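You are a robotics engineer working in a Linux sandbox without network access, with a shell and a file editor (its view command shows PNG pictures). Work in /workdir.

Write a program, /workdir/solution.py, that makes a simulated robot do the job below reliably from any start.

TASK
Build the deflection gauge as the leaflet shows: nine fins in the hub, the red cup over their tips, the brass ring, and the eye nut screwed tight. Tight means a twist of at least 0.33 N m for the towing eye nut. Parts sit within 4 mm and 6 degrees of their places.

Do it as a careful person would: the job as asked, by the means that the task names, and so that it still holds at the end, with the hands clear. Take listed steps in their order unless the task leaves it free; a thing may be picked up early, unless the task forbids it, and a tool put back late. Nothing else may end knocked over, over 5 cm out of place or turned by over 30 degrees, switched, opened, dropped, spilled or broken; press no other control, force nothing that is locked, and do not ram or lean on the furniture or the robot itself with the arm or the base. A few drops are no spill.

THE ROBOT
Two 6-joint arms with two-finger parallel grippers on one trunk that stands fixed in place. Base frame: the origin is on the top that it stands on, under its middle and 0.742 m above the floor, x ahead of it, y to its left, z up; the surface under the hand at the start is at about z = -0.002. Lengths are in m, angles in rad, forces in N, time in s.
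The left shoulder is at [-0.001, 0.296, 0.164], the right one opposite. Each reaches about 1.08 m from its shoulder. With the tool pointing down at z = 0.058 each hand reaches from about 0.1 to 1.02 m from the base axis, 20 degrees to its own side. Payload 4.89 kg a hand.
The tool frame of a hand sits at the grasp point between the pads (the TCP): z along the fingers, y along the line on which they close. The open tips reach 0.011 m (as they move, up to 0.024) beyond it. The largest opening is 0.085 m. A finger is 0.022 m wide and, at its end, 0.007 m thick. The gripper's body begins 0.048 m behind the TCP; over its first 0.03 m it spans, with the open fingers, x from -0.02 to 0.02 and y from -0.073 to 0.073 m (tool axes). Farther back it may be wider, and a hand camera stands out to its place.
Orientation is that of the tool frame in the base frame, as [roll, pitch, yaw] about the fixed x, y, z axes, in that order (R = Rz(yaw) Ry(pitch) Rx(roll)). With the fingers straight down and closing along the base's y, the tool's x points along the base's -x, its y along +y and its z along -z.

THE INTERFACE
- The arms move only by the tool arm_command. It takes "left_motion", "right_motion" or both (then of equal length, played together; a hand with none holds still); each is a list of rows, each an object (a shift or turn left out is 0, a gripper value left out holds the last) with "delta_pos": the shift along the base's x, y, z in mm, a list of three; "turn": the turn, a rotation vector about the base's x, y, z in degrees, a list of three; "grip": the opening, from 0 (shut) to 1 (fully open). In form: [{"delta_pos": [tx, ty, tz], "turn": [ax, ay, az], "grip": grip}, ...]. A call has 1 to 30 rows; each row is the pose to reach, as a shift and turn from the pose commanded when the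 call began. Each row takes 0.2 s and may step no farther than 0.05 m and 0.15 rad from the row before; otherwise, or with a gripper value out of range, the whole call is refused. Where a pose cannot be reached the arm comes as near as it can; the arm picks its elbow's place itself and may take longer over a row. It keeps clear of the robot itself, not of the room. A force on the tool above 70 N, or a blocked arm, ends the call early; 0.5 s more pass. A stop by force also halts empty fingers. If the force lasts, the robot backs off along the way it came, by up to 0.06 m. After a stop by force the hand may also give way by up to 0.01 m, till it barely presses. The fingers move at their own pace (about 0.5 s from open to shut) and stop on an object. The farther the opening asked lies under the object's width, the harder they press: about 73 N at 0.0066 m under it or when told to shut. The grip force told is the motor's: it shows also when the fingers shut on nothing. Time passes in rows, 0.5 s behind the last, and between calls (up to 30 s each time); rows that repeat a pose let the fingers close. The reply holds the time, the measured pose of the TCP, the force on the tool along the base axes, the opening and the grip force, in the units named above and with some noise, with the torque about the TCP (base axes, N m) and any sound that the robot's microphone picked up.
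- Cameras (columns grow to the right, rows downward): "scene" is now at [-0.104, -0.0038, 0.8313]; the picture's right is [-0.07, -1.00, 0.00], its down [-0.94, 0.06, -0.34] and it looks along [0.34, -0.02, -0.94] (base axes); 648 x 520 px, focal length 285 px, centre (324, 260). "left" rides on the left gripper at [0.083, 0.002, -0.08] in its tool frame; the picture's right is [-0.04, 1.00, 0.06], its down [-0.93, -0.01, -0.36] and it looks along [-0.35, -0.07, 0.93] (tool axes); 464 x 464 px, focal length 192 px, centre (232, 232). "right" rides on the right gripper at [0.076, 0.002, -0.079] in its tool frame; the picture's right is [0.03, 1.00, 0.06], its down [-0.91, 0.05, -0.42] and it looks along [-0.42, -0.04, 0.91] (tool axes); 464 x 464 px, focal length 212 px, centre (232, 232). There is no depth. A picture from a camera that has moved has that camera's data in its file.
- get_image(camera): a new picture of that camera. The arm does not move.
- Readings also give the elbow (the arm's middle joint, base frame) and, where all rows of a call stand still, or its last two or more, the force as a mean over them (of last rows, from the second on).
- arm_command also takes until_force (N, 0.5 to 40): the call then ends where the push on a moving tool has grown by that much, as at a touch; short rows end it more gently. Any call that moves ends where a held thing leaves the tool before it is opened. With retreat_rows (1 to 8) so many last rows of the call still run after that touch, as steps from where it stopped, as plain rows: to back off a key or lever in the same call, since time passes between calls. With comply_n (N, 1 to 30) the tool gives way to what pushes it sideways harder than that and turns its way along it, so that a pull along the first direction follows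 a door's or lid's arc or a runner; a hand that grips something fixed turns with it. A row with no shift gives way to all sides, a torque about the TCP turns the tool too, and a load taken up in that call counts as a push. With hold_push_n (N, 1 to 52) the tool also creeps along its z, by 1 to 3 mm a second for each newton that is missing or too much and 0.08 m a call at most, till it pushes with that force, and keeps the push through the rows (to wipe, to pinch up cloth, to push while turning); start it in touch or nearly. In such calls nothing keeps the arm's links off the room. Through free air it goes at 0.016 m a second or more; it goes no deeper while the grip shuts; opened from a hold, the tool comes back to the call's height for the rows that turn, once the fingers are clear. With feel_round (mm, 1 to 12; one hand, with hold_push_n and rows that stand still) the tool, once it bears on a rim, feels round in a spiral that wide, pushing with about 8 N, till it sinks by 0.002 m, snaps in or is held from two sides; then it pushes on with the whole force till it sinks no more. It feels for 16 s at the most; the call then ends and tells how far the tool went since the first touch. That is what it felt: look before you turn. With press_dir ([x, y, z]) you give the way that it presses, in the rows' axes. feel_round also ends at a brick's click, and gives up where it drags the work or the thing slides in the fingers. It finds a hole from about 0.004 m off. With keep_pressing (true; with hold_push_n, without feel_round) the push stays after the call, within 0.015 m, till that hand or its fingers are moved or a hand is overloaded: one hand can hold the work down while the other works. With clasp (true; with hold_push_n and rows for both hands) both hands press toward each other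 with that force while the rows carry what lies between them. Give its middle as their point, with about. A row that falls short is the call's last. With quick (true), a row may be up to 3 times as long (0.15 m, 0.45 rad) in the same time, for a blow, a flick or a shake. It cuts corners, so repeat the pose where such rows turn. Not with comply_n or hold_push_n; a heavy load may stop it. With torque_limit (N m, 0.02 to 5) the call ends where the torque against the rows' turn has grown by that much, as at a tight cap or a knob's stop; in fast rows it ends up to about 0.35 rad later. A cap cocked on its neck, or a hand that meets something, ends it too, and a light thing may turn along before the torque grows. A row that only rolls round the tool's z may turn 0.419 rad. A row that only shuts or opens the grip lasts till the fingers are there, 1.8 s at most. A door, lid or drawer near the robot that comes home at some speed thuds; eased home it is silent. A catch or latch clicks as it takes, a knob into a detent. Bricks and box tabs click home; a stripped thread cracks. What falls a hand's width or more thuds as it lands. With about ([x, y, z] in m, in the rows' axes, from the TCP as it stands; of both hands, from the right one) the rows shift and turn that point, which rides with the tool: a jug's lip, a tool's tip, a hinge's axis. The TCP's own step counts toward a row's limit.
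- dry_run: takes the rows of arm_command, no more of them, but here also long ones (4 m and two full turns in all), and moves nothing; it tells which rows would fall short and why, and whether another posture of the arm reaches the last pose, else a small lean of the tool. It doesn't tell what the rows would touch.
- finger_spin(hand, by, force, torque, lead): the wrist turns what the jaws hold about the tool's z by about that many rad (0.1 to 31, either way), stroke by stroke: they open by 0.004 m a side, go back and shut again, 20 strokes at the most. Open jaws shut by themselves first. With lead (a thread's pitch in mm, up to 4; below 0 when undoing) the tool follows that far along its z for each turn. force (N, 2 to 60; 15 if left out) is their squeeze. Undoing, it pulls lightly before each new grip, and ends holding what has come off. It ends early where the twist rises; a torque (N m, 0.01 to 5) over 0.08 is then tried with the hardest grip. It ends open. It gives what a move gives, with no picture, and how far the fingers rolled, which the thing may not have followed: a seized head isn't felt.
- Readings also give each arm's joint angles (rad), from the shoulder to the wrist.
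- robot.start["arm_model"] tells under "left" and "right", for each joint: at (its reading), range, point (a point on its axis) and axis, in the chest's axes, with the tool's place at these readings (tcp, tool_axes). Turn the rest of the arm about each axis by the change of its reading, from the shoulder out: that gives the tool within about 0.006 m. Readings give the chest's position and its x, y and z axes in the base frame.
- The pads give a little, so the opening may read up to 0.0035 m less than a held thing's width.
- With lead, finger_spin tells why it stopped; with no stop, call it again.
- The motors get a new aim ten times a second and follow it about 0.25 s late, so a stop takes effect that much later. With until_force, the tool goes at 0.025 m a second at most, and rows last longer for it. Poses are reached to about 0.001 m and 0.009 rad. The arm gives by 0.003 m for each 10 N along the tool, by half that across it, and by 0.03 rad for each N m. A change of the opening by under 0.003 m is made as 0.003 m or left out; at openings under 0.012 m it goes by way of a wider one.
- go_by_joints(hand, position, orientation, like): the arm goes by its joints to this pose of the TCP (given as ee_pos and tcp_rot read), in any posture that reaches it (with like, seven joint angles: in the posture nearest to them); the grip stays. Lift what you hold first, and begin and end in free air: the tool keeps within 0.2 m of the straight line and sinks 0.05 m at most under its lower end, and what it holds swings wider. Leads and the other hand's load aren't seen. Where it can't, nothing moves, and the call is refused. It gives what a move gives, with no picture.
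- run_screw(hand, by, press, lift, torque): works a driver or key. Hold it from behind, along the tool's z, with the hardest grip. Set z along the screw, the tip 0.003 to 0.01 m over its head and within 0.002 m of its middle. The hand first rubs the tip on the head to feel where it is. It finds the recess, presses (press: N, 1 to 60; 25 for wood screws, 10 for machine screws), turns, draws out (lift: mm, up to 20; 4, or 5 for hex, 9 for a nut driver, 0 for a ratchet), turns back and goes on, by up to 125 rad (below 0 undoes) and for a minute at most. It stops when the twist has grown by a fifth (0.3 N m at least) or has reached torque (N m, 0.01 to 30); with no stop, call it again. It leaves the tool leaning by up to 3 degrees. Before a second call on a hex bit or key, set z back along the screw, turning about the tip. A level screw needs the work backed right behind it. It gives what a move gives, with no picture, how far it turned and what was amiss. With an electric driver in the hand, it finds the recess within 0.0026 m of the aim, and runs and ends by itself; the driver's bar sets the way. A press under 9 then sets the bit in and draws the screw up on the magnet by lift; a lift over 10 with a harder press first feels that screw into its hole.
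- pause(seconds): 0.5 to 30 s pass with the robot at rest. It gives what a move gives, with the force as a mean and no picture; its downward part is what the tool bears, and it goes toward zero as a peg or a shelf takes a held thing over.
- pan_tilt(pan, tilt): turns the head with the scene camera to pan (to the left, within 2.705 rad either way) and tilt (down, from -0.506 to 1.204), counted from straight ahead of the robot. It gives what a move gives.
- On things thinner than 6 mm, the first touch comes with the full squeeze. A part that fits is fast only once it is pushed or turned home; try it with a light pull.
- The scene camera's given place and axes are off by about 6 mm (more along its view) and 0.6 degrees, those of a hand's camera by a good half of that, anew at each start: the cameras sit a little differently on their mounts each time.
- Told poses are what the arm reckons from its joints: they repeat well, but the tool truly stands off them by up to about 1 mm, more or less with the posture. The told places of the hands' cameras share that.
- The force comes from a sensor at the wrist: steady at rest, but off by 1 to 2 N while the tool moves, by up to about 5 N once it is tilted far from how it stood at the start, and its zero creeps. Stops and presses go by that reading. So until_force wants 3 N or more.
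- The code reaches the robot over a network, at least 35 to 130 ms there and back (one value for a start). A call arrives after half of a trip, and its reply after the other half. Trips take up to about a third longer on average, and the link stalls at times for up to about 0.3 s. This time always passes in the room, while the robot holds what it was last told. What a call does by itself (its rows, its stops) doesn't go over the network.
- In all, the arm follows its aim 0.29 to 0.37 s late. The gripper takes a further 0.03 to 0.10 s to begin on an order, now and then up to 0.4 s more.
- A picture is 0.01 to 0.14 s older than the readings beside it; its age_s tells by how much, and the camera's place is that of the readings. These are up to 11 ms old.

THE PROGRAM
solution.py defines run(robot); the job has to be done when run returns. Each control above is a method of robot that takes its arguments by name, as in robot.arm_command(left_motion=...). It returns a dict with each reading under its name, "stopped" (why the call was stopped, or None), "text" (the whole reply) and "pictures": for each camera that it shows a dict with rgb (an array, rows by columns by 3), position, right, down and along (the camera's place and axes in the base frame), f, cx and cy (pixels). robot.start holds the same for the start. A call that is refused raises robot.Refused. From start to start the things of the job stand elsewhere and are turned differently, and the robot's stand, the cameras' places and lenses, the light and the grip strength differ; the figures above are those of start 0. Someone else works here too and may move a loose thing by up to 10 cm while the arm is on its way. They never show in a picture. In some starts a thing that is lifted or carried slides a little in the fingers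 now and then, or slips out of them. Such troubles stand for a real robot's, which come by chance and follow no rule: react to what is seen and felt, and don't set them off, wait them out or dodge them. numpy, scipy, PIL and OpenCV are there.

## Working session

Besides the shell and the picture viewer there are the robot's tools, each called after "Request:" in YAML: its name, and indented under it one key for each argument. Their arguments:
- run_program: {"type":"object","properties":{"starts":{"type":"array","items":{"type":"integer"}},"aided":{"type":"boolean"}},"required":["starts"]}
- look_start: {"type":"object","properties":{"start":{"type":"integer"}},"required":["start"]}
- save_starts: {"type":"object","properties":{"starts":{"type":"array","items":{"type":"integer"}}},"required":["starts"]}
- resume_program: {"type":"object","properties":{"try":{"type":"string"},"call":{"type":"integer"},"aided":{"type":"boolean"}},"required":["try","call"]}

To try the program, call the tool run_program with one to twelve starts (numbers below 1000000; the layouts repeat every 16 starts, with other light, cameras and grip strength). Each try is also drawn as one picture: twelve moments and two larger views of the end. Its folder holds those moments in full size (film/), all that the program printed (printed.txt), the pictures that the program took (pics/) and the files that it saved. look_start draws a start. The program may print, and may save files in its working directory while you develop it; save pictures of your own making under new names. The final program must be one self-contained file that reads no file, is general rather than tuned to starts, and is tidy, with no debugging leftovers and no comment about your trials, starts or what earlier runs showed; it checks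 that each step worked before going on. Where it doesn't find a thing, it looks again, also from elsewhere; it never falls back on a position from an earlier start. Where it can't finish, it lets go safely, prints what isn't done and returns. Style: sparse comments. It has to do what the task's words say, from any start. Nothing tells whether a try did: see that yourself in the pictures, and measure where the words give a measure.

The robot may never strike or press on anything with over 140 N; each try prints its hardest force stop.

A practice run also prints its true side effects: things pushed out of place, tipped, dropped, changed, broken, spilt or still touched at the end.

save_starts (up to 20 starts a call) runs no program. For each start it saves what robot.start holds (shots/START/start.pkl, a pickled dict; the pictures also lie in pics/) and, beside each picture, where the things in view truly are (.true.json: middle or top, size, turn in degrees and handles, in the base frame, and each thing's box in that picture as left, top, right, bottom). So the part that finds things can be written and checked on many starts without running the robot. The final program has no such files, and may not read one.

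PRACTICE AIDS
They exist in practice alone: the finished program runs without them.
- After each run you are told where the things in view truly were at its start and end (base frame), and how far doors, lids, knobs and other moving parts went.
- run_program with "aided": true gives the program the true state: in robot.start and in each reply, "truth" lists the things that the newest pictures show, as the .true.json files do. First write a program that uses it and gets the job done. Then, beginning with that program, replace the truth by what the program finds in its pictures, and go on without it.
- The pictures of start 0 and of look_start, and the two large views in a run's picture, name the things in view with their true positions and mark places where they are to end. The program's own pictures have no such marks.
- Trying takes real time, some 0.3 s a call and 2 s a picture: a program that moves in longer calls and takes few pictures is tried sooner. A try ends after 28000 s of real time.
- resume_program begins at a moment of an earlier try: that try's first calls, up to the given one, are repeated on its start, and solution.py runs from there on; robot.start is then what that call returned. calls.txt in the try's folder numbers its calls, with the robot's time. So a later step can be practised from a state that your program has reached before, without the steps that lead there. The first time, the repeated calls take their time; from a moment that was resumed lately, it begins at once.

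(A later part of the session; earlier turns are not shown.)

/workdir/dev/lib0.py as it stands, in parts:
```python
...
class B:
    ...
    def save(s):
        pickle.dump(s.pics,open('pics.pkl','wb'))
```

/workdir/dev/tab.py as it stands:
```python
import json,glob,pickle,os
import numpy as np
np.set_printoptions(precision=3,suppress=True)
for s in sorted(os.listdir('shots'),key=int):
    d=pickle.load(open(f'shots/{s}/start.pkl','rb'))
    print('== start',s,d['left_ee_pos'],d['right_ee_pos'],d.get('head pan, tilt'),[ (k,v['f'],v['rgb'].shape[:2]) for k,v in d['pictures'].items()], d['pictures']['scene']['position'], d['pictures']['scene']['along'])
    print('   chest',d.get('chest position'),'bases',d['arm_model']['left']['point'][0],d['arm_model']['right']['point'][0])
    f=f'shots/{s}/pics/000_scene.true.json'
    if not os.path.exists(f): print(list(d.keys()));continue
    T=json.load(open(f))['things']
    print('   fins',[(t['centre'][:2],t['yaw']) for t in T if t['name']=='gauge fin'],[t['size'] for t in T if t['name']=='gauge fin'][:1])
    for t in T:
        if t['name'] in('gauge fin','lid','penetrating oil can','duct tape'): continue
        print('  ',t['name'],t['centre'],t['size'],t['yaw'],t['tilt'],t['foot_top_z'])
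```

```bash
cd /workdir; ls -R runs/004_start0 | head -50; cut -c1-900 runs/004_start0/printed.txt | head -50; cat runs/004_start0/calls.txt | cut -c1-200 | head; python3 dev/tab.py | grep -A8 -E "start (16|17|18|32|48|29) " | grep -v chest | cut -c1-330
```

```text
runs/004_start0:
calls.txt
film
film.png
pics
pics.pkl
printed.txt
solution.py

runs/004_start0/film:
00_0s.png
01_0s.png
02_6s.png
03_6s.png
04_6s.png
05_12s.png
06_12s.png
07_12s.png
08_12s.png
09_12s.png
10_12s.png
11_12s.png

runs/004_start0/pics:
000_left.json
000_left.png
000_right.json
000_right.png
000_scene.json
000_scene.png
003_left.json
003_left.png
005_left.json
005_left.png
008_left.json
008_left.png
011_left.json
011_left.png
024_left.json
024_left.png
025_scene.json
025_scene.png
['Refused', 'start']
[{'name': 'gauge hub and shaft', 'centre': [0.189, 0.033, 0.104], 'size': [0.096, 0.096, 0.213], 'yaw': -23.0, 'tilt': 0, 'foot_top_z': [-0.002, 0.211]}, {'name': 'gauge fin', 'centre': [0.247, 0.32, 0.086], 'size': [0.06, 0.005, 0.16], 'yaw': 0.0, 'tilt': 0, 'foot_top_z': [0.006, 0.166]}, {'name': 'gauge fin', 'centre': [0.247, 0.277, 0.086], 'size': [0.06, 0.005, 0.16], 'yaw': 0.0, 'tilt': 0, 'foot_top_z': [0.006, 0.166]}, {'name': 'gauge fin', 'centre': [0.247, 0.233, 0.086], 'size': [0.06, 0.005, 0.16], 'yaw': 0.0, 'tilt': 0, 'foot_top_z': [0.006, 0.166]}, {'name': 'gauge fin', 'centre': [0.247, 0.19, 0.086], 'size': [0.06, 0.005, 0.16], 'yaw': 3.0, 'tilt': 0, 'foot_top_z': [0.006, 0.166]}, {'name': 'gauge fin', 'centre': [0.247, 0.146, 0.086], 'size': [0.06, 0.005, 0.16], 'yaw': 0.0, 'tilt': 0, 'foot_top_z': [0.006, 0.166]}, {'name': 'gauge fin', 'centre': [0.289, -0.121, 0.086], 's
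go left [ 0.38  -0.035  0.34 ] -> [0.38, -0.0347, 0.34] [0.1, -0.2, 0.1] 0.0851 None t 1.7 1.0
time_s: 1.7
left_ee_pos: [0.38, -0.0347, 0.34]
left_tcp_rot: [-3.142, 0.002, -3.141]
left_contact_force: [0.1, -0.2, 0.1]
left_moment: [0.05, 0.03, 0.01]
left_width: 0.0851
left_grasp_force: 0.1
left_joint angles: [0.716, 0.112, 0.0, 1.47, 1.583, 1.573, 0.716]
left_elbow: [0.0909, 0.3839, 0.586]
right_ee_pos: [0.5478, -0.5493, 0.3119]
right_tcp_rot: [-3.141, 0.0, -3.141]
right_contact_force: [0.0, 0.0, -0.1]
right_moment: [0.0, 0.01, 0.0]
right_width: 0.0851
right_grasp_force: 0.1
right_joint angles: [-0.529, -0.009, 0.0, 1.67, 1.66, 1.571, -0.527]
right_elbow: [0.0599, -0.4119, 0.589]
left joints allow a turn about the tool's z of: [3.665, -2.269]
chest position: [-0.0, -0.0002, 0.1639]
chest axes: [[1.0, 0.0, 0.0], [0.0, 1.0, 0.0], [0.0, 0.0, 1.0]]
head pan, tilt: [-0.068, 1.223]
['stopped', 'text', 'time_s', 'left_ee_pos', 'left_tcp_rot', 'left_contact_force', 'left_moment', 'left_width', 'left_grasp_force', 'left_joint angles', 'left_elbow', 'right_ee_pos', 'right_tcp_rot', 'right_contact_force', 'right_moment', 'right_width', 'right_grasp_force', 'right_joint angles', 'right_elbow', "left joints allow a turn about the tool's z of", 'chest position', 'chest axes', 'head pan, tilt', 'truth', 'pictures'] []
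go left [ 0.43  -0.035  0.235] -> [0.4298, -0.0357, 0.2357] [-0.4, -1.9, 1.0] 0.0851 None t 3.1 0.87
{'stopped': None, 'text': 'taken', 'taken': '', 'truth': [{'name': 'gauge hub and shaft', 'centre': [0.189, 0.033, 0.104], 'size': [0.096, 0.096, 0.213], 'yaw': -23.0, 'tilt': 0, 'foot_top_z': [-0.002, 0.211]}, {'name': 'gauge fin', 'centre': [0.247, 0.32, 0.086], 'size': [0.06, 0.005, 0.16], 'yaw': 0.0, 'tilt': 0, 'foot_top_z': [0.006, 0.166]}, {'name': 'gauge fin', 'centre': [0.247, 0.277, 0.086], 'size': [0.06, 0.005, 0.16], 'yaw': 0.0, 'tilt': 0, 'foot_top_z': [0.006, 0.166]}, {'name': 'gauge fin', 'centre': [0.247, 0.233, 0.086], 'size': [0.06, 0.005, 0.16], 'yaw': 0.0, 'tilt': 0, 'foot_top_z': [0.006, 0.166]}, {'name': 'gauge fin', 'centre': [0.247, 0.19, 0.086], 'size': [0.06, 0.005, 0.16], 'yaw': 3.0, 'tilt': 0, 'foot_top_z': [0.006, 0.166]}, {'name': 'gauge fin', 'centre': [0.247, 0.146, 0.086], 'size': [0.06, 0.005, 0.16], 'yaw': 0.0, 'tilt': 0, 'foot_top_z': [0.006, 0.166]}, {
go left [0.46 0.05 0.22] -> [0.4609, 0.0506, 0.2194] [-0.5, -2.0, 0.4] 0.0851 None t 4.5 0.89
go left [ 0.47 -0.12  0.22] -> [0.4691, -0.1202, 0.2195] [-0.7, -1.5, 0.6] 0.0851 None t 6.2 1.08
go left [0.38 0.   0.34] -> [0.3797, -0.0005, 0.3406] [-0.4, -0.6, -0.3] 0.0851 None t 7.9 0.94
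go left [0.28  0.033 0.25 ] -> [0.2806, 0.0339, 0.2501] [0.3, 0.2, 0.4] 0.0851 None t 9.5 0.9
left [0.03, 0.274, 0.1] 0 4 {'stopped': None, 'text': "left hand would fall short: row 4 (row 4: the arm would meet the robot's body; short by 0.065 m and 0.0 rad; no clear posture reaches the last pose from here; it does with the tool turned by [0.524, 0.0, 0.0] rad about the base axes)", 'left hand would fall short': "row 4 (row 4: the arm would meet the robot's body; short by 0.065 m and 0.0 rad; no clear posture reaches the last pose from here; it does with the tool turned by [0.524, 0.0, 0.0] rad about the base axes)", 'pictures': {}} 0.13853240013122559
right [0.03, 0.274, 0.1] 0 10 {'stopped': None, 'text': 'right hand would fall short: row 7, 8, 9, 10 (row 7: the arm would meet the other arm; short by 0.054 m and 0.0 rad; no clear posture reaches the last pose from here)', 'right hand would fall short': 'row 7, 8, 9, 10 (row 7: the arm would meet the other arm; short by 0.054 m and 0.0 rad; no clear posture reaches the last pose from here)', 'pictures': {}} 0.18146133422851562
left [0.03, 0.274, 0.1] 90 6 {'stopped': None, 'text': "left hand would fall short: row 5, 6 (row 5: the arm would meet the robot's body; short by 0.034 m and 0.14 rad; no clear posture reaches the last pose from here; it does with the tool turned by [0.192, -0.192, 0.0] rad about the base axes)", 'left hand would fall short': "row 5, 6 (row 5: the arm would meet the robot's body; short by 0.034 m and 0.14 rad; no clear posture reaches the last pose from here; it does with the tool turned by [0.192, -0.192, 0.0] rad about the base axes)", 'pictures': {}} 0.13295698165893555
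right [0.03, 0.274, 0.1] 90 10 {'stopped': None, 'text': 'right hand would fall short: row 7, 8, 9, 10 (row 7: the arm would meet the other arm; short by 0.054 m and 0.07 rad; no clear posture reaches the last pose from here)', 'right hand would fall short': 'row 7, 8, 9, 10 (row 7: the arm would meet the other arm; short by 0.054 m and 0.07 rad; no clear posture reaches the last pose from here)', 'pictures': {}} 0.19470667839050293
left [0.189, 0.033, 0.25] 180 11 {'stopped': None, 'text': 'left hand would fall short: row 8, 9, 10, 11 (row 8: joint 6 at its end (1 is at the shoulder); short by 0.003 m and 0.07 rad; another posture of the arm reaches the last pose)', 'left hand would fall short': 'row 8, 9, 10, 11 (row 8: joint 6 at its end (1 is at the shoulder); short by 0.003 m and 0.07 rad; another posture of the arm reaches the last pose)', 'pictures': {}} 0.12457942962646484
right [0.189, 0.033, 0.25] 180 11 {'stopped': None, 'text': 'right hand would fall short: row 10, 11 (row 10: the arm would meet the other arm; short by 0.005 m and 0.017 rad; no clear posture reaches the last pose from here; it does with the tool turned by [0.262, 0.0, 0.0] rad about the base axes)', 'right hand would fall short': 'row 10, 11 (row 10: the arm would meet the other arm; short by 0.005 m and 0.017 rad; no clear posture reaches the last pose from here; it does with the tool turned by [0.262, 0.0, 0.0] rad about the base axes)', 'pictures': {}} 0.14346909523010254
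left [0.0, 0.0, 0.25] 0 3 {'stopped': None, 'text': "left hand would fall short: row 3 (row 3: the arm would meet the robot's body; short by 0.056 m and 0.0 rad; no clear posture reaches the last pose from here; it does with the tool turned by [-0.524, 0.0, 0.0] rad about the base axes)", 'left hand would fall short': "row 3 (row 3: the arm would meet the robot's body; short by 0.056 m and 0.0 rad; no clear posture reaches the last pose from here; it does with the tool turned by [-0.524, 0.0, 0.0] rad about the base axes)", 'pictures': {}} 0.11267662048339844
right [0.0, 0.0, 0.25] 0 8 {'stopped': None, 'text': "right hand would fall short: row 8 (row 8: the arm would meet the robot's body; short by 0.046 m and 0.0 rad; no clear posture reaches the last pose from here; it does with the tool turned by [-0.524, 0.0, 0.0] rad about the base axes)", 'right hand would fall short': "row 8 (row 8: the arm would meet the robot's body; short by 0.046 m and 0.0 rad; no clear posture reaches the last pose from here; it does with the tool turned by [-0.524, 0.0, 0.0] rad about the base axes)", 'pictures': {}} 0.14452338218688965
left [0.05, 0.05, 0.25] 0 3 {'stopped': None, 'text': 'every row is in reach', 'every row is in reach': '', 'pictures': {}} 0.09038615226745605
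right [0.05, 0.05, 0.25] 0 8 {'stopped': None, 'text': 'every row is in reach', 'every row is in reach': '', 'pictures': {}} 0.11190962791442871
go left [0.33 0.23 0.25] -> [0.3294, 0.2292, 0.2495] [-0.4, -0.6, -0.1] 0.0851 None t 12.1 1.13
1 1.7 s arm_command
2 3.1 s arm_command
3 3.2 s get_image
4 4.5 s arm_command
5 4.5 s get_image
6 6.2 s arm_command
7 6.3 s get_image
8 7.9 s arm_command
9 9.5 s arm_command
10 9.6 s get_image
== start 16 [0.4715, 0.0556, 0.3905] [0.5602, -0.5494, 0.3344] None [('scene', 714.3, (520, 648)), ('right', 195.5, (464, 464)), ('left', 204.3, (464, 464))] [-1.292 -2.093  1.574] [ 0.554  0.679 -0.482]
   fins [([0.247, 0.32], 0.0), ([0.247, 0.277], 0.0), ([0.247, 0.233], 0.0), ([0.247, 0.19], 3.0), ([0.247, 0.146], 0.0), ([0.289, -0.121], 5.0), ([0.293, -0.164], 5.0), ([0.297, -0.208], 5.0), ([0.301, -0.251], 5.0)] [[0.06, 0.005, 0.16]]
   gauge hub and shaft [0.189, 0.033, 0.104] [0.096, 0.096, 0.213] -23.0 0 [-0.002, 0.211]
   red fin cup [0.03, 0.274, 0.014] [0.061, 0.061, 0.031] 112.0 0 [-0.002, 0.029]
   towing eye nut [0.305, -0.371, 0.008] [0.048, 0.029, 0.062] 132.0 103 [-0.013, 0.029]
   leaflet [0.476, -0.035, 0.127] [0.408, 0.187, 0.258] -85.0 0 [-0.002, 0.256]
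== start 17 [0.4733, 0.0369, 0.3905] [0.5135, -0.2814, 0.2724] [0.093, 1.229] [('scene', 303.6, (520, 648)), ('right', 227.5, (464, 464)), ('left', 229.5, (464, 464))] [-0.104  0.005  0.831] [ 0.334  0.031 -0.942]
   fins [([0.186, 0.372], 5.0), ([0.19, 0.328], 5.0), ([0.195, 0.283], 5.0), ([0.199, 0.239], 5.0), ([0.203, 0.195], 5.0), ([0.176, -0.123], 15.0), ([0.188, -0.166], 15.0), ([0.199, -0.21], 15.0), ([0.21, -0.253], 15.0)] [[0.062, 0.005, 0.164]]
   gauge hub and shaft [0.158, 0.007, 0.104] [0.098, 0.098, 0.217] 157.0 0 [-0.004, 0.213]
   red fin cup [0.03, 0.221, 0.012] [0.063, 0.063, 0.032] -69.0 0 [-0.004, 0.028]
   brass thrust ring [0.043, -0.23, 0.001] [0.038, 0.038, 0.011] 119.0 0 [-0.004, 0.006]
   towing eye nut [0.249, -0.312, 0.006] [0.05, 0.03, 0.063] -153.0 103 [-0.015, 0.028]
   leaflet [0.412, -0.036, 0.12] [0.393, 0.18, 0.249] -87.0 0 [-0.004, 0.244]
   wooden fin holder [0.178, -0.192, 0.013] [0.172, 0.074, 0.034] -75.0 0 [-0.004, 0.03]
== start 18 [0.4557, 0.1336, 0.3665] [0.5132, -0.2822, 0.272] None [('scene', 512.2, (520, 648)), ('right', 225.9, (464, 464)), ('left', 207.7, (464, 464))] [-0.1    0.082  1.009] [ 0.335 -0.154 -0.929]
   fins [([0.161, 0.319], 1.0), ([0.164, 0.278], 3.0), ([0.166, 0.237], 3.0), ([0.168, 0.196], 3.0), ([0.17, 0.155], 3.0), ([0.28, -0.082], -22.0), ([0.264, -0.12], -22.0), ([0.248, -0.158], -22.0), ([0.233, -0.196], -22.0)] [[0.057, 0.005, 0.151]]
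   gauge hub and shaft [0.193, 0.017, 0.097] [0.09, 0.09, 0.2] -164.0 0 [-0.003, 0.197]
   red fin cup [0.038, 0.184, 0.012] [0.058, 0.058, 0.029] 132.0 0 [-0.003, 0.027]
   brass thrust ring [0.177, -0.247, 0.002] [0.035, 0.035, 0.01] 150.0 0 [-0.003, 0.007]
   towing eye nut [0.072, -0.203, 0.007] [0.046, 0.027, 0.058] 5.0 103 [-0.013, 0.027]
   leaflet [0.458, 0.05, 0.122] [0.396, 0.181, 0.25] -71.0 0 [-0.003, 0.247]
   wooden fin holder [0.243, -0.133, 0.013] [0.158, 0.068, 0.031] -112.0 0 [-0.003, 0.029]
--
== start 29 [0.4227, 0.5413, 0.3725] [0.653, -0.2824, 0.2715] None [('scene', 714.3, (520, 648)), ('right', 242.1, (464, 464)), ('left', 200.4, (464, 464))] [0.642 0.171 1.14 ] [-0.41  -0.185 -0.893]
   fins [([0.279, -0.231], -143.0), ([0.255, -0.199], -143.0), ([0.224, -0.159], -143.0), ([0.208, -0.137], -143.0), ([0.185, -0.106], -143.0), ([0.029, 0.085], 166.0), ([0.038, 0.123], 166.0), ([0.047, 0.161], 166.0), ([0.056, 0.199], 166.0)] [[0.054, 0.005, 0.143]]
   gauge hub and shaft [0.214, 0.124, 0.091] [0.085, 0.085, 0.19] -102.0 0 [-0.004, 0.186]
   red fin cup [0.164, -0.035, 0.01] [0.055, 0.055, 0.028] 22.0 0 [-0.004, 0.024]
   brass thrust ring [0.179, 0.286, 0.001] [0.033, 0.033, 0.009] 159.0 0 [-0.004, 0.005]
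   towing eye nut [0.319, 0.195, 0.005] [0.043, 0.026, 0.055] 67.0 103 [-0.014, 0.024]
== start 31 [0.3881, 0.0085, 0.3701] [0.3044, -0.2405, 0.2541] None [('scene', 714.3, (520, 648)), ('right', 200.7, (464, 464)), ('left', 206.2, (464, 464))] [-0.255 -0.366  0.844] [ 0.526  0.431 -0.733]
--
== start 32 [0.5552, 0.0826, 0.3711] [0.6261, -0.5006, 0.3395] [0.037, 1.215] [('scene', 325.1, (520, 648)), ('right', 192.2, (464, 464)), ('left', 241.9, (464, 464))] [-0.103  0.002  0.832] [ 0.348  0.013 -0.937]
   fins [([0.248, 0.32], 0.0), ([0.247, 0.277], 0.0), ([0.247, 0.233], 0.0), ([0.247, 0.19], 2.0), ([0.247, 0.146], 0.0), ([0.289, -0.121], 5.0), ([0.293, -0.164], 5.0), ([0.297, -0.208], 5.0), ([0.301, -0.251], 5.0)] [[0.06, 0.005, 0.16]]
   gauge hub and shaft [0.189, 0.033, 0.104] [0.096, 0.096, 0.213] -23.0 0 [-0.002, 0.211]
   red fin cup [0.03, 0.274, 0.014] [0.061, 0.061, 0.031] 112.0 0 [-0.002, 0.029]
   towing eye nut [0.306, -0.37, 0.008] [0.048, 0.029, 0.062] 132.0 103 [-0.013, 0.029]
   leaflet [0.476, -0.035, 0.127] [0.408, 0.187, 0.258] -85.0 0 [-0.002, 0.256]
== start 48 [0.5603, 0.0295, 0.3743] [0.5762, -0.5058, 0.3873] [-0.054, 1.159] [('scene', 303.2, (520, 648)), ('right', 210.1, (464, 464)), ('left', 210.9, (464, 464))] [-0.099 -0.003  0.835] [ 0.4   -0.022 -0.916]
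   fins [([0.247, 0.32], 0.0), ([0.247, 0.277], 0.0), ([0.247, 0.233], 0.0), ([0.247, 0.19], 2.0), ([0.247, 0.146], 0.0), ([0.289, -0.121], 5.0), ([0.293, -0.164], 5.0), ([0.297, -0.208], 5.0), ([0.301, -0.251], 5.0)] [[0.06, 0.005, 0.16]]
   gauge hub and shaft [0.189, 0.033, 0.104] [0.096, 0.096, 0.213] -23.0 0 [-0.002, 0.211]
   red fin cup [0.03, 0.274, 0.014] [0.061, 0.061, 0.031] 112.0 0 [-0.002, 0.029]
   towing eye nut [0.305, -0.371, 0.008] [0.048, 0.029, 0.062] 132.0 103 [-0.013, 0.029]
   leaflet [0.476, -0.035, 0.127] [0.408, 0.187, 0.258] -85.0 0 [-0.002, 0.256]
```

```bash
cd /workdir; cat > dev/mont.py <<'E'
import sys
from PIL import Image, ImageDraw
# usage: mont.py out cols scale files...
out,cols,sc=sys.argv[1],int(sys.argv[2]),float(sys.argv[3]); fs=sys.argv[4:]
ims=[]
for f in fs:
    box=None
    if '@' in f: f,b=f.split('@'); box=tuple(int(x) for x in b.split(','))
    im=Image.open(f).convert('RGB')
    if box: im=im.crop(box)
    im=im.resize((int(im.width*sc),int(im.height*sc)),Image.LANCZOS)
    ImageDraw.Draw(im).text((4,4),'/'.join(f.split('/')[-3:]),fill=(255,0,255)); ims.append(im)
w=max(i.width for i in ims);h=max(i.height for i in ims)
W=Image.new('RGB',(cols*w,-(-len(ims)//cols)*h))
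for i,im in enumerate(ims): W.paste(im,(i%cols*w,i//cols*h))
W.save(out)
E
python3 -c "
from PIL import Image
for n in('003','005','008'): Image.open(f'runs/004_start0/pics/{n}_left.png').rotate(180).save(f'dev/l{n}.png')"
python3 dev/mont.py dev/a.png 2 2 dev/l005.png dev/l008.png runs/004_start0/pics/011_left.png runs/004_start0/pics/024_left.png
```

```text
(no output)
```

View /workdir/dev/a.png

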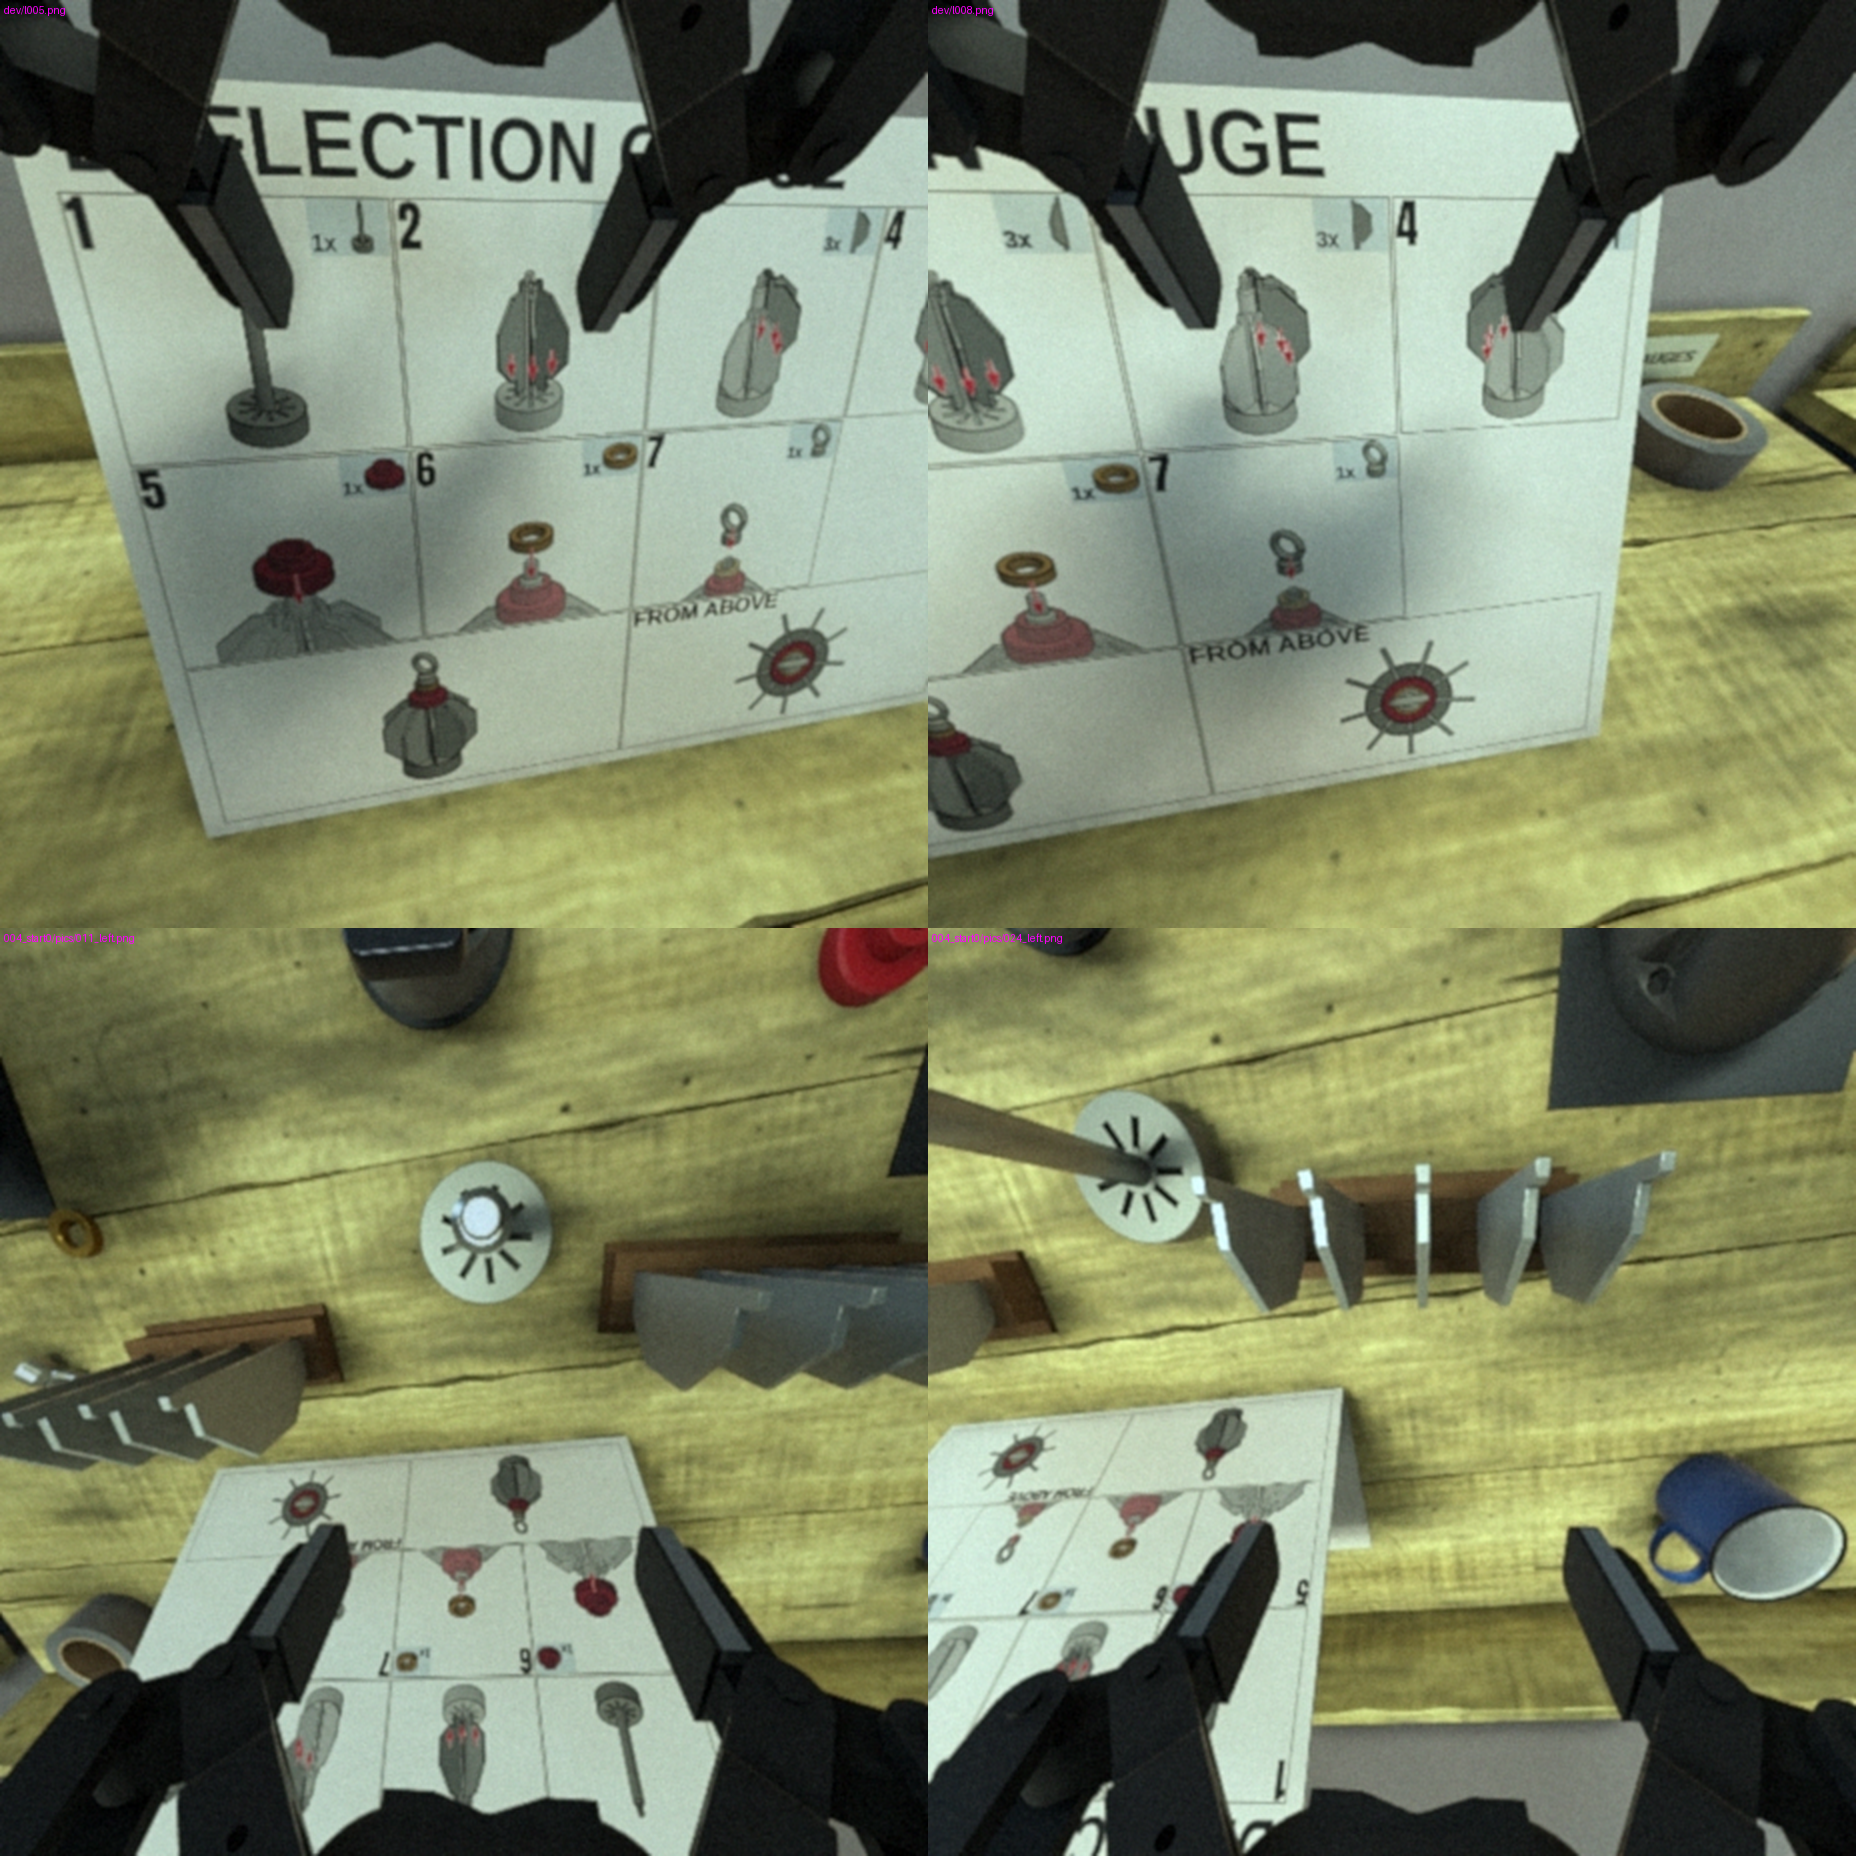

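View /workdir/runs/004_start0/film.png

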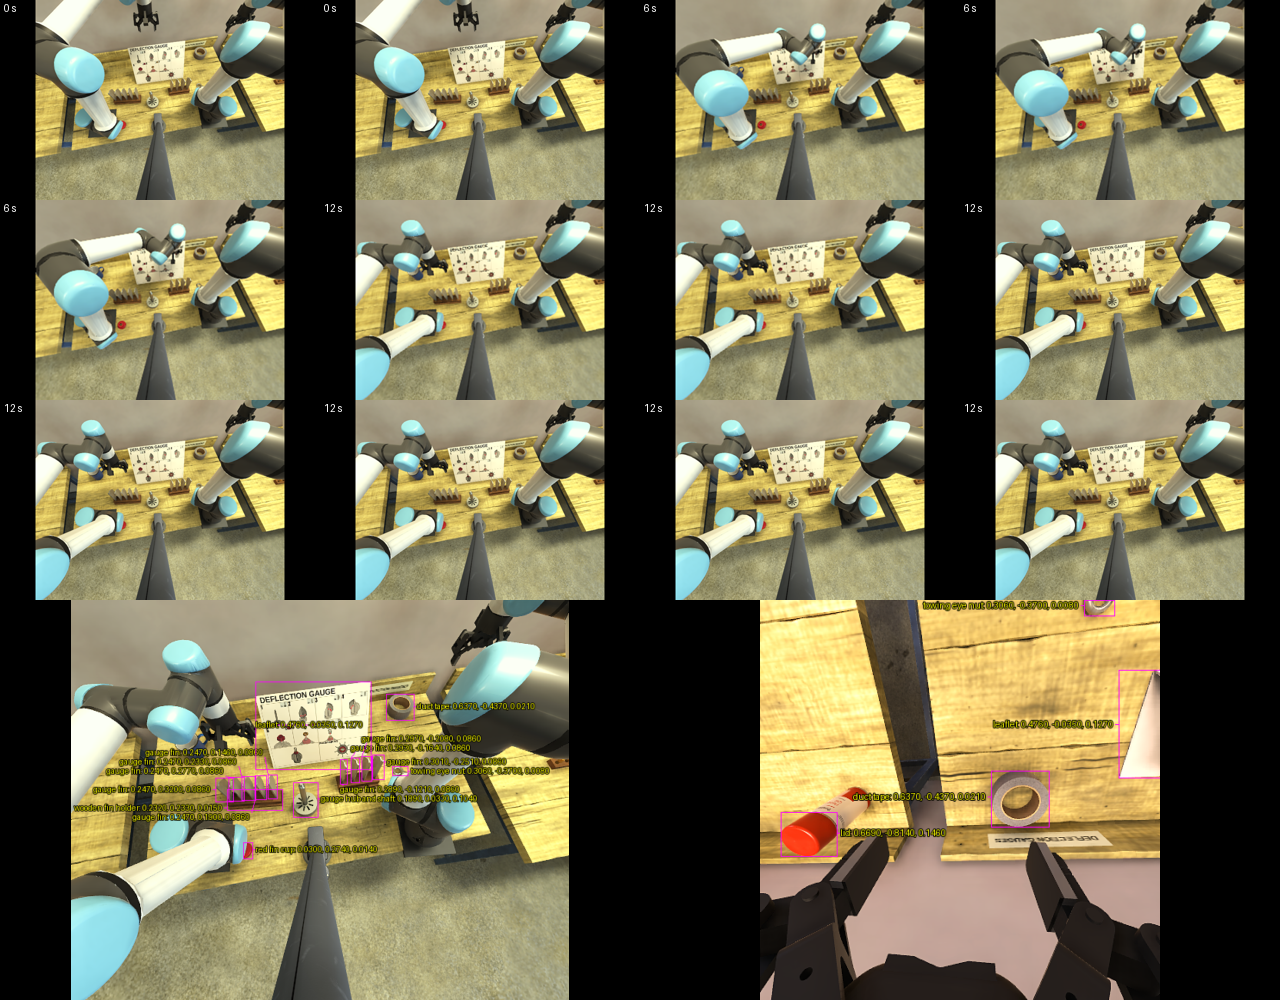

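```bash
cd /workdir
python3 - <<'E'
import pickle,os,numpy as np
np.set_printoptions(precision=3,suppress=True,linewidth=200)
from scipy.spatial.transform import Rotation as Rot
for s in sorted(os.listdir('shots'),key=int):
    d=pickle.load(open(f'shots/{s}/start.pkl','rb'))
    o=[]
    for h in('left','right'):
        R=Rot.from_euler('xyz',d[h+'_tcp_rot']).as_matrix();p=d['pictures'][h]
        o+=[np.round(np.delete(d[h+'_joint angles'],2),2),R.T@(p['position']-d[h+'_ee_pos']),np.round(R.T@p['along'],2)]
    print(s,*o)
E
python3 dev/mont.py dev/a.png 2 1.5 shots/16/pics/000_scene.png shots/31/pics/000_scene.png
```

```text
0 [0.46 0.32 1.21 1.52 1.57 0.46] [ 0.083  0.003 -0.08 ] [-0.36 -0.07  0.93] [-0.53 -0.01  1.67  1.66  1.57 -0.53] [ 0.076  0.001 -0.081] [-0.42 -0.04  0.9 ]
1 [0.46 0.09 1.37 1.46 1.57 0.46] [ 0.079  0.006 -0.082] [-0.38  0.06  0.92] [ 0.01 -0.07  1.83  1.76  1.57  0.01] [ 0.085  0.001 -0.087] [-0.43  0.06  0.9 ]
3 [-0.38  0.04  1.55  1.59  1.57 -0.38] [ 0.079 -0.001 -0.086] [-0.49  0.06  0.87] [0.56 0.19 1.39 1.58 1.57 0.56] [ 0.079  0.002 -0.083] [-0.46  0.    0.89]
4 [-0.13 -0.85  2.19  1.34  1.57 -0.13] [ 0.079 -0.005 -0.081] [-0.49 -0.04  0.87] [0.74 0.17 1.52 1.69 1.57 0.74] [ 0.076  0.001 -0.084] [-0.5  -0.05  0.87]
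5 [0.59 0.23 1.44 1.68 1.57 0.59] [ 0.081 -0.005 -0.082] [-0.4   0.02  0.92] [-0.54  0.01  1.55  1.57  1.57 -0.54] [ 0.081 -0.003 -0.085] [-0.41 -0.05  0.91]
6 [-0.04 -0.2   1.83  1.63  1.57 -0.04] [ 0.079 -0.005 -0.087] [-0.41  0.02  0.91] [ 0.01 -0.09  1.73  1.65  1.57  0.01] [ 0.079  0.004 -0.081] [-0.36  0.02  0.93]
7 [ 2.09 -1.47  1.85  0.38  1.57  2.09] [ 0.085 -0.005 -0.084] [-0.42 -0.    0.91] [ 0.01 -0.07  1.83  1.76  1.57  0.01] [ 0.079  0.002 -0.085] [-0.49 -0.01  0.87]
8 [ 0.17 -0.24  1.92  1.68  1.57  0.17] [ 0.078  0.005 -0.085] [-0.38  0.01  0.92] [ 0.12 -0.04  1.52  1.47  1.57  0.12] [ 0.083  0.002 -0.085] [-0.37 -0.06  0.93]
9 [0.46 0.33 1.13 1.46 1.57 0.46] [ 0.083 -0.004 -0.08 ] [-0.37  0.02  0.93] [-0.58  0.01  1.52  1.53  1.57 -0.58] [ 0.084  0.005 -0.081] [-0.5  -0.06  0.86]
10 [0.52 0.15 1.3  1.45 1.57 0.52] [ 0.079  0.006 -0.08 ] [-0.45 -0.01  0.89] [-0.24 -0.61  1.95  1.34  1.57 -0.24] [ 0.078 -0.002 -0.087] [-0.44  0.06  0.9 ]
11 [0.02 0.07 1.61 1.68 1.57 0.02] [ 0.076  0.004 -0.08 ] [-0.5  -0.05  0.86] [ 0.11 -0.06  1.55  1.49  1.57  0.11] [ 0.079  0.001 -0.083] [-0.47  0.05  0.88]
13 [-0.54 -0.29  1.86  1.57  1.57 -0.54] [ 0.08   0.001 -0.085] [-0.38 -0.07  0.92] [0.01 0.26 1.47 1.73 1.57 0.  ] [ 0.081 -0.003 -0.087] [-0.4   0.01  0.92]
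14 [0.61 0.25 1.39 1.64 1.57 0.61] [ 0.078 -0.003 -0.085] [-0.36 -0.04  0.93] [ 0.01 -0.08  1.75  1.67  1.57  0.01] [ 0.082  0.001 -0.081] [-0.49 -0.06  0.87]
15 [ 2.75 -0.99  0.37 -0.62  1.57  2.75] [ 0.085 -0.001 -0.086] [-0.44 -0.04  0.9 ] [ 0.15 -0.57  2.08  1.51  1.57  0.15] [ 0.083  0.005 -0.087] [-0.37  0.01  0.93]
16 [0.48 0.1  1.35 1.45 1.57 0.48] [ 0.078  0.003 -0.085] [-0.46 -0.03  0.89] [-0.52  0.02  1.59  1.6   1.57 -0.52] [ 0.077  0.002 -0.082] [-0.51 -0.03  0.86]
17 [0.51 0.14 1.31 1.45 1.57 0.51] [ 0.085  0.    -0.086] [-0.38  0.03  0.92] [ 0.01 -0.07  1.83  1.76  1.57  0.01] [ 0.084  0.    -0.081] [-0.45  0.02  0.89]
18 [ 0.35 -0.05  1.57  1.52  1.57  0.35] [ 0.074 -0.002 -0.081] [-0.43  0.03  0.9 ] [ 0.01 -0.07  1.83  1.76  1.57  0.01] [ 0.085 -0.004 -0.084] [-0.39 -0.03  0.92]
19 [-0.41 -0.21  1.87  1.66  1.57 -0.41] [ 0.081 -0.003 -0.083] [-0.4  -0.04  0.91] [0.38 0.22 1.37 1.59 1.57 0.38] [ 0.084 -0.002 -0.086] [-0.44 -0.03  0.9 ]
20 [-0.13 -0.86  2.24  1.38  1.57 -0.12] [ 0.082 -0.003 -0.081] [-0.45  0.01  0.9 ] [0.75 0.18 1.48 1.67 1.57 0.75] [ 0.077 -0.    -0.083] [-0.37  0.04  0.93]
26 [0.43 0.29 1.35 1.64 1.57 0.43] [ 0.078  0.006 -0.087] [-0.42 -0.05  0.9 ] [-0.28 -0.4   1.92  1.52  1.57 -0.28] [ 0.084  0.    -0.085] [-0.49 -0.07  0.87]
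27 [-0.01  0.05  1.43  1.48  1.57 -0.01] [ 0.081 -0.002 -0.082] [-0.41 -0.    0.91] [ 0.1  -0.06  1.76  1.7   1.57  0.1 ] [ 0.077  0.004 -0.08 ] [-0.5   0.04  0.86]
29 [-0.68 -0.31  1.77  1.45  1.57 -0.68] [ 0.083 -0.001 -0.081] [-0.5  -0.05  0.87] [0.   0.26 1.47 1.73 1.57 0.01] [ 0.086  0.005 -0.087] [-0.37  0.07  0.93]
31 [0.64 0.04 1.47 1.51 1.57 0.64] [ 0.077 -0.002 -0.086] [-0.48 -0.03  0.88] [ 0.18 -0.54  2.19  1.66  1.57  0.18] [ 0.076 -0.005 -0.083] [-0.4   0.03  0.91]
32 [0.37 0.22 1.26 1.48 1.57 0.37] [ 0.081 -0.005 -0.086] [-0.45 -0.04  0.89] [-0.38  0.15  1.43  1.58  1.57 -0.38] [ 0.08  -0.    -0.086] [-0.41  0.03  0.91]
48 [0.45 0.31 1.13 1.45 1.57 0.45] [ 0.082  0.001 -0.083] [-0.47 -0.06  0.88] [-0.42  0.04  1.43  1.47  1.57 -0.42] [ 0.083 -0.002 -0.085] [-0.4   0.02  0.92]
```

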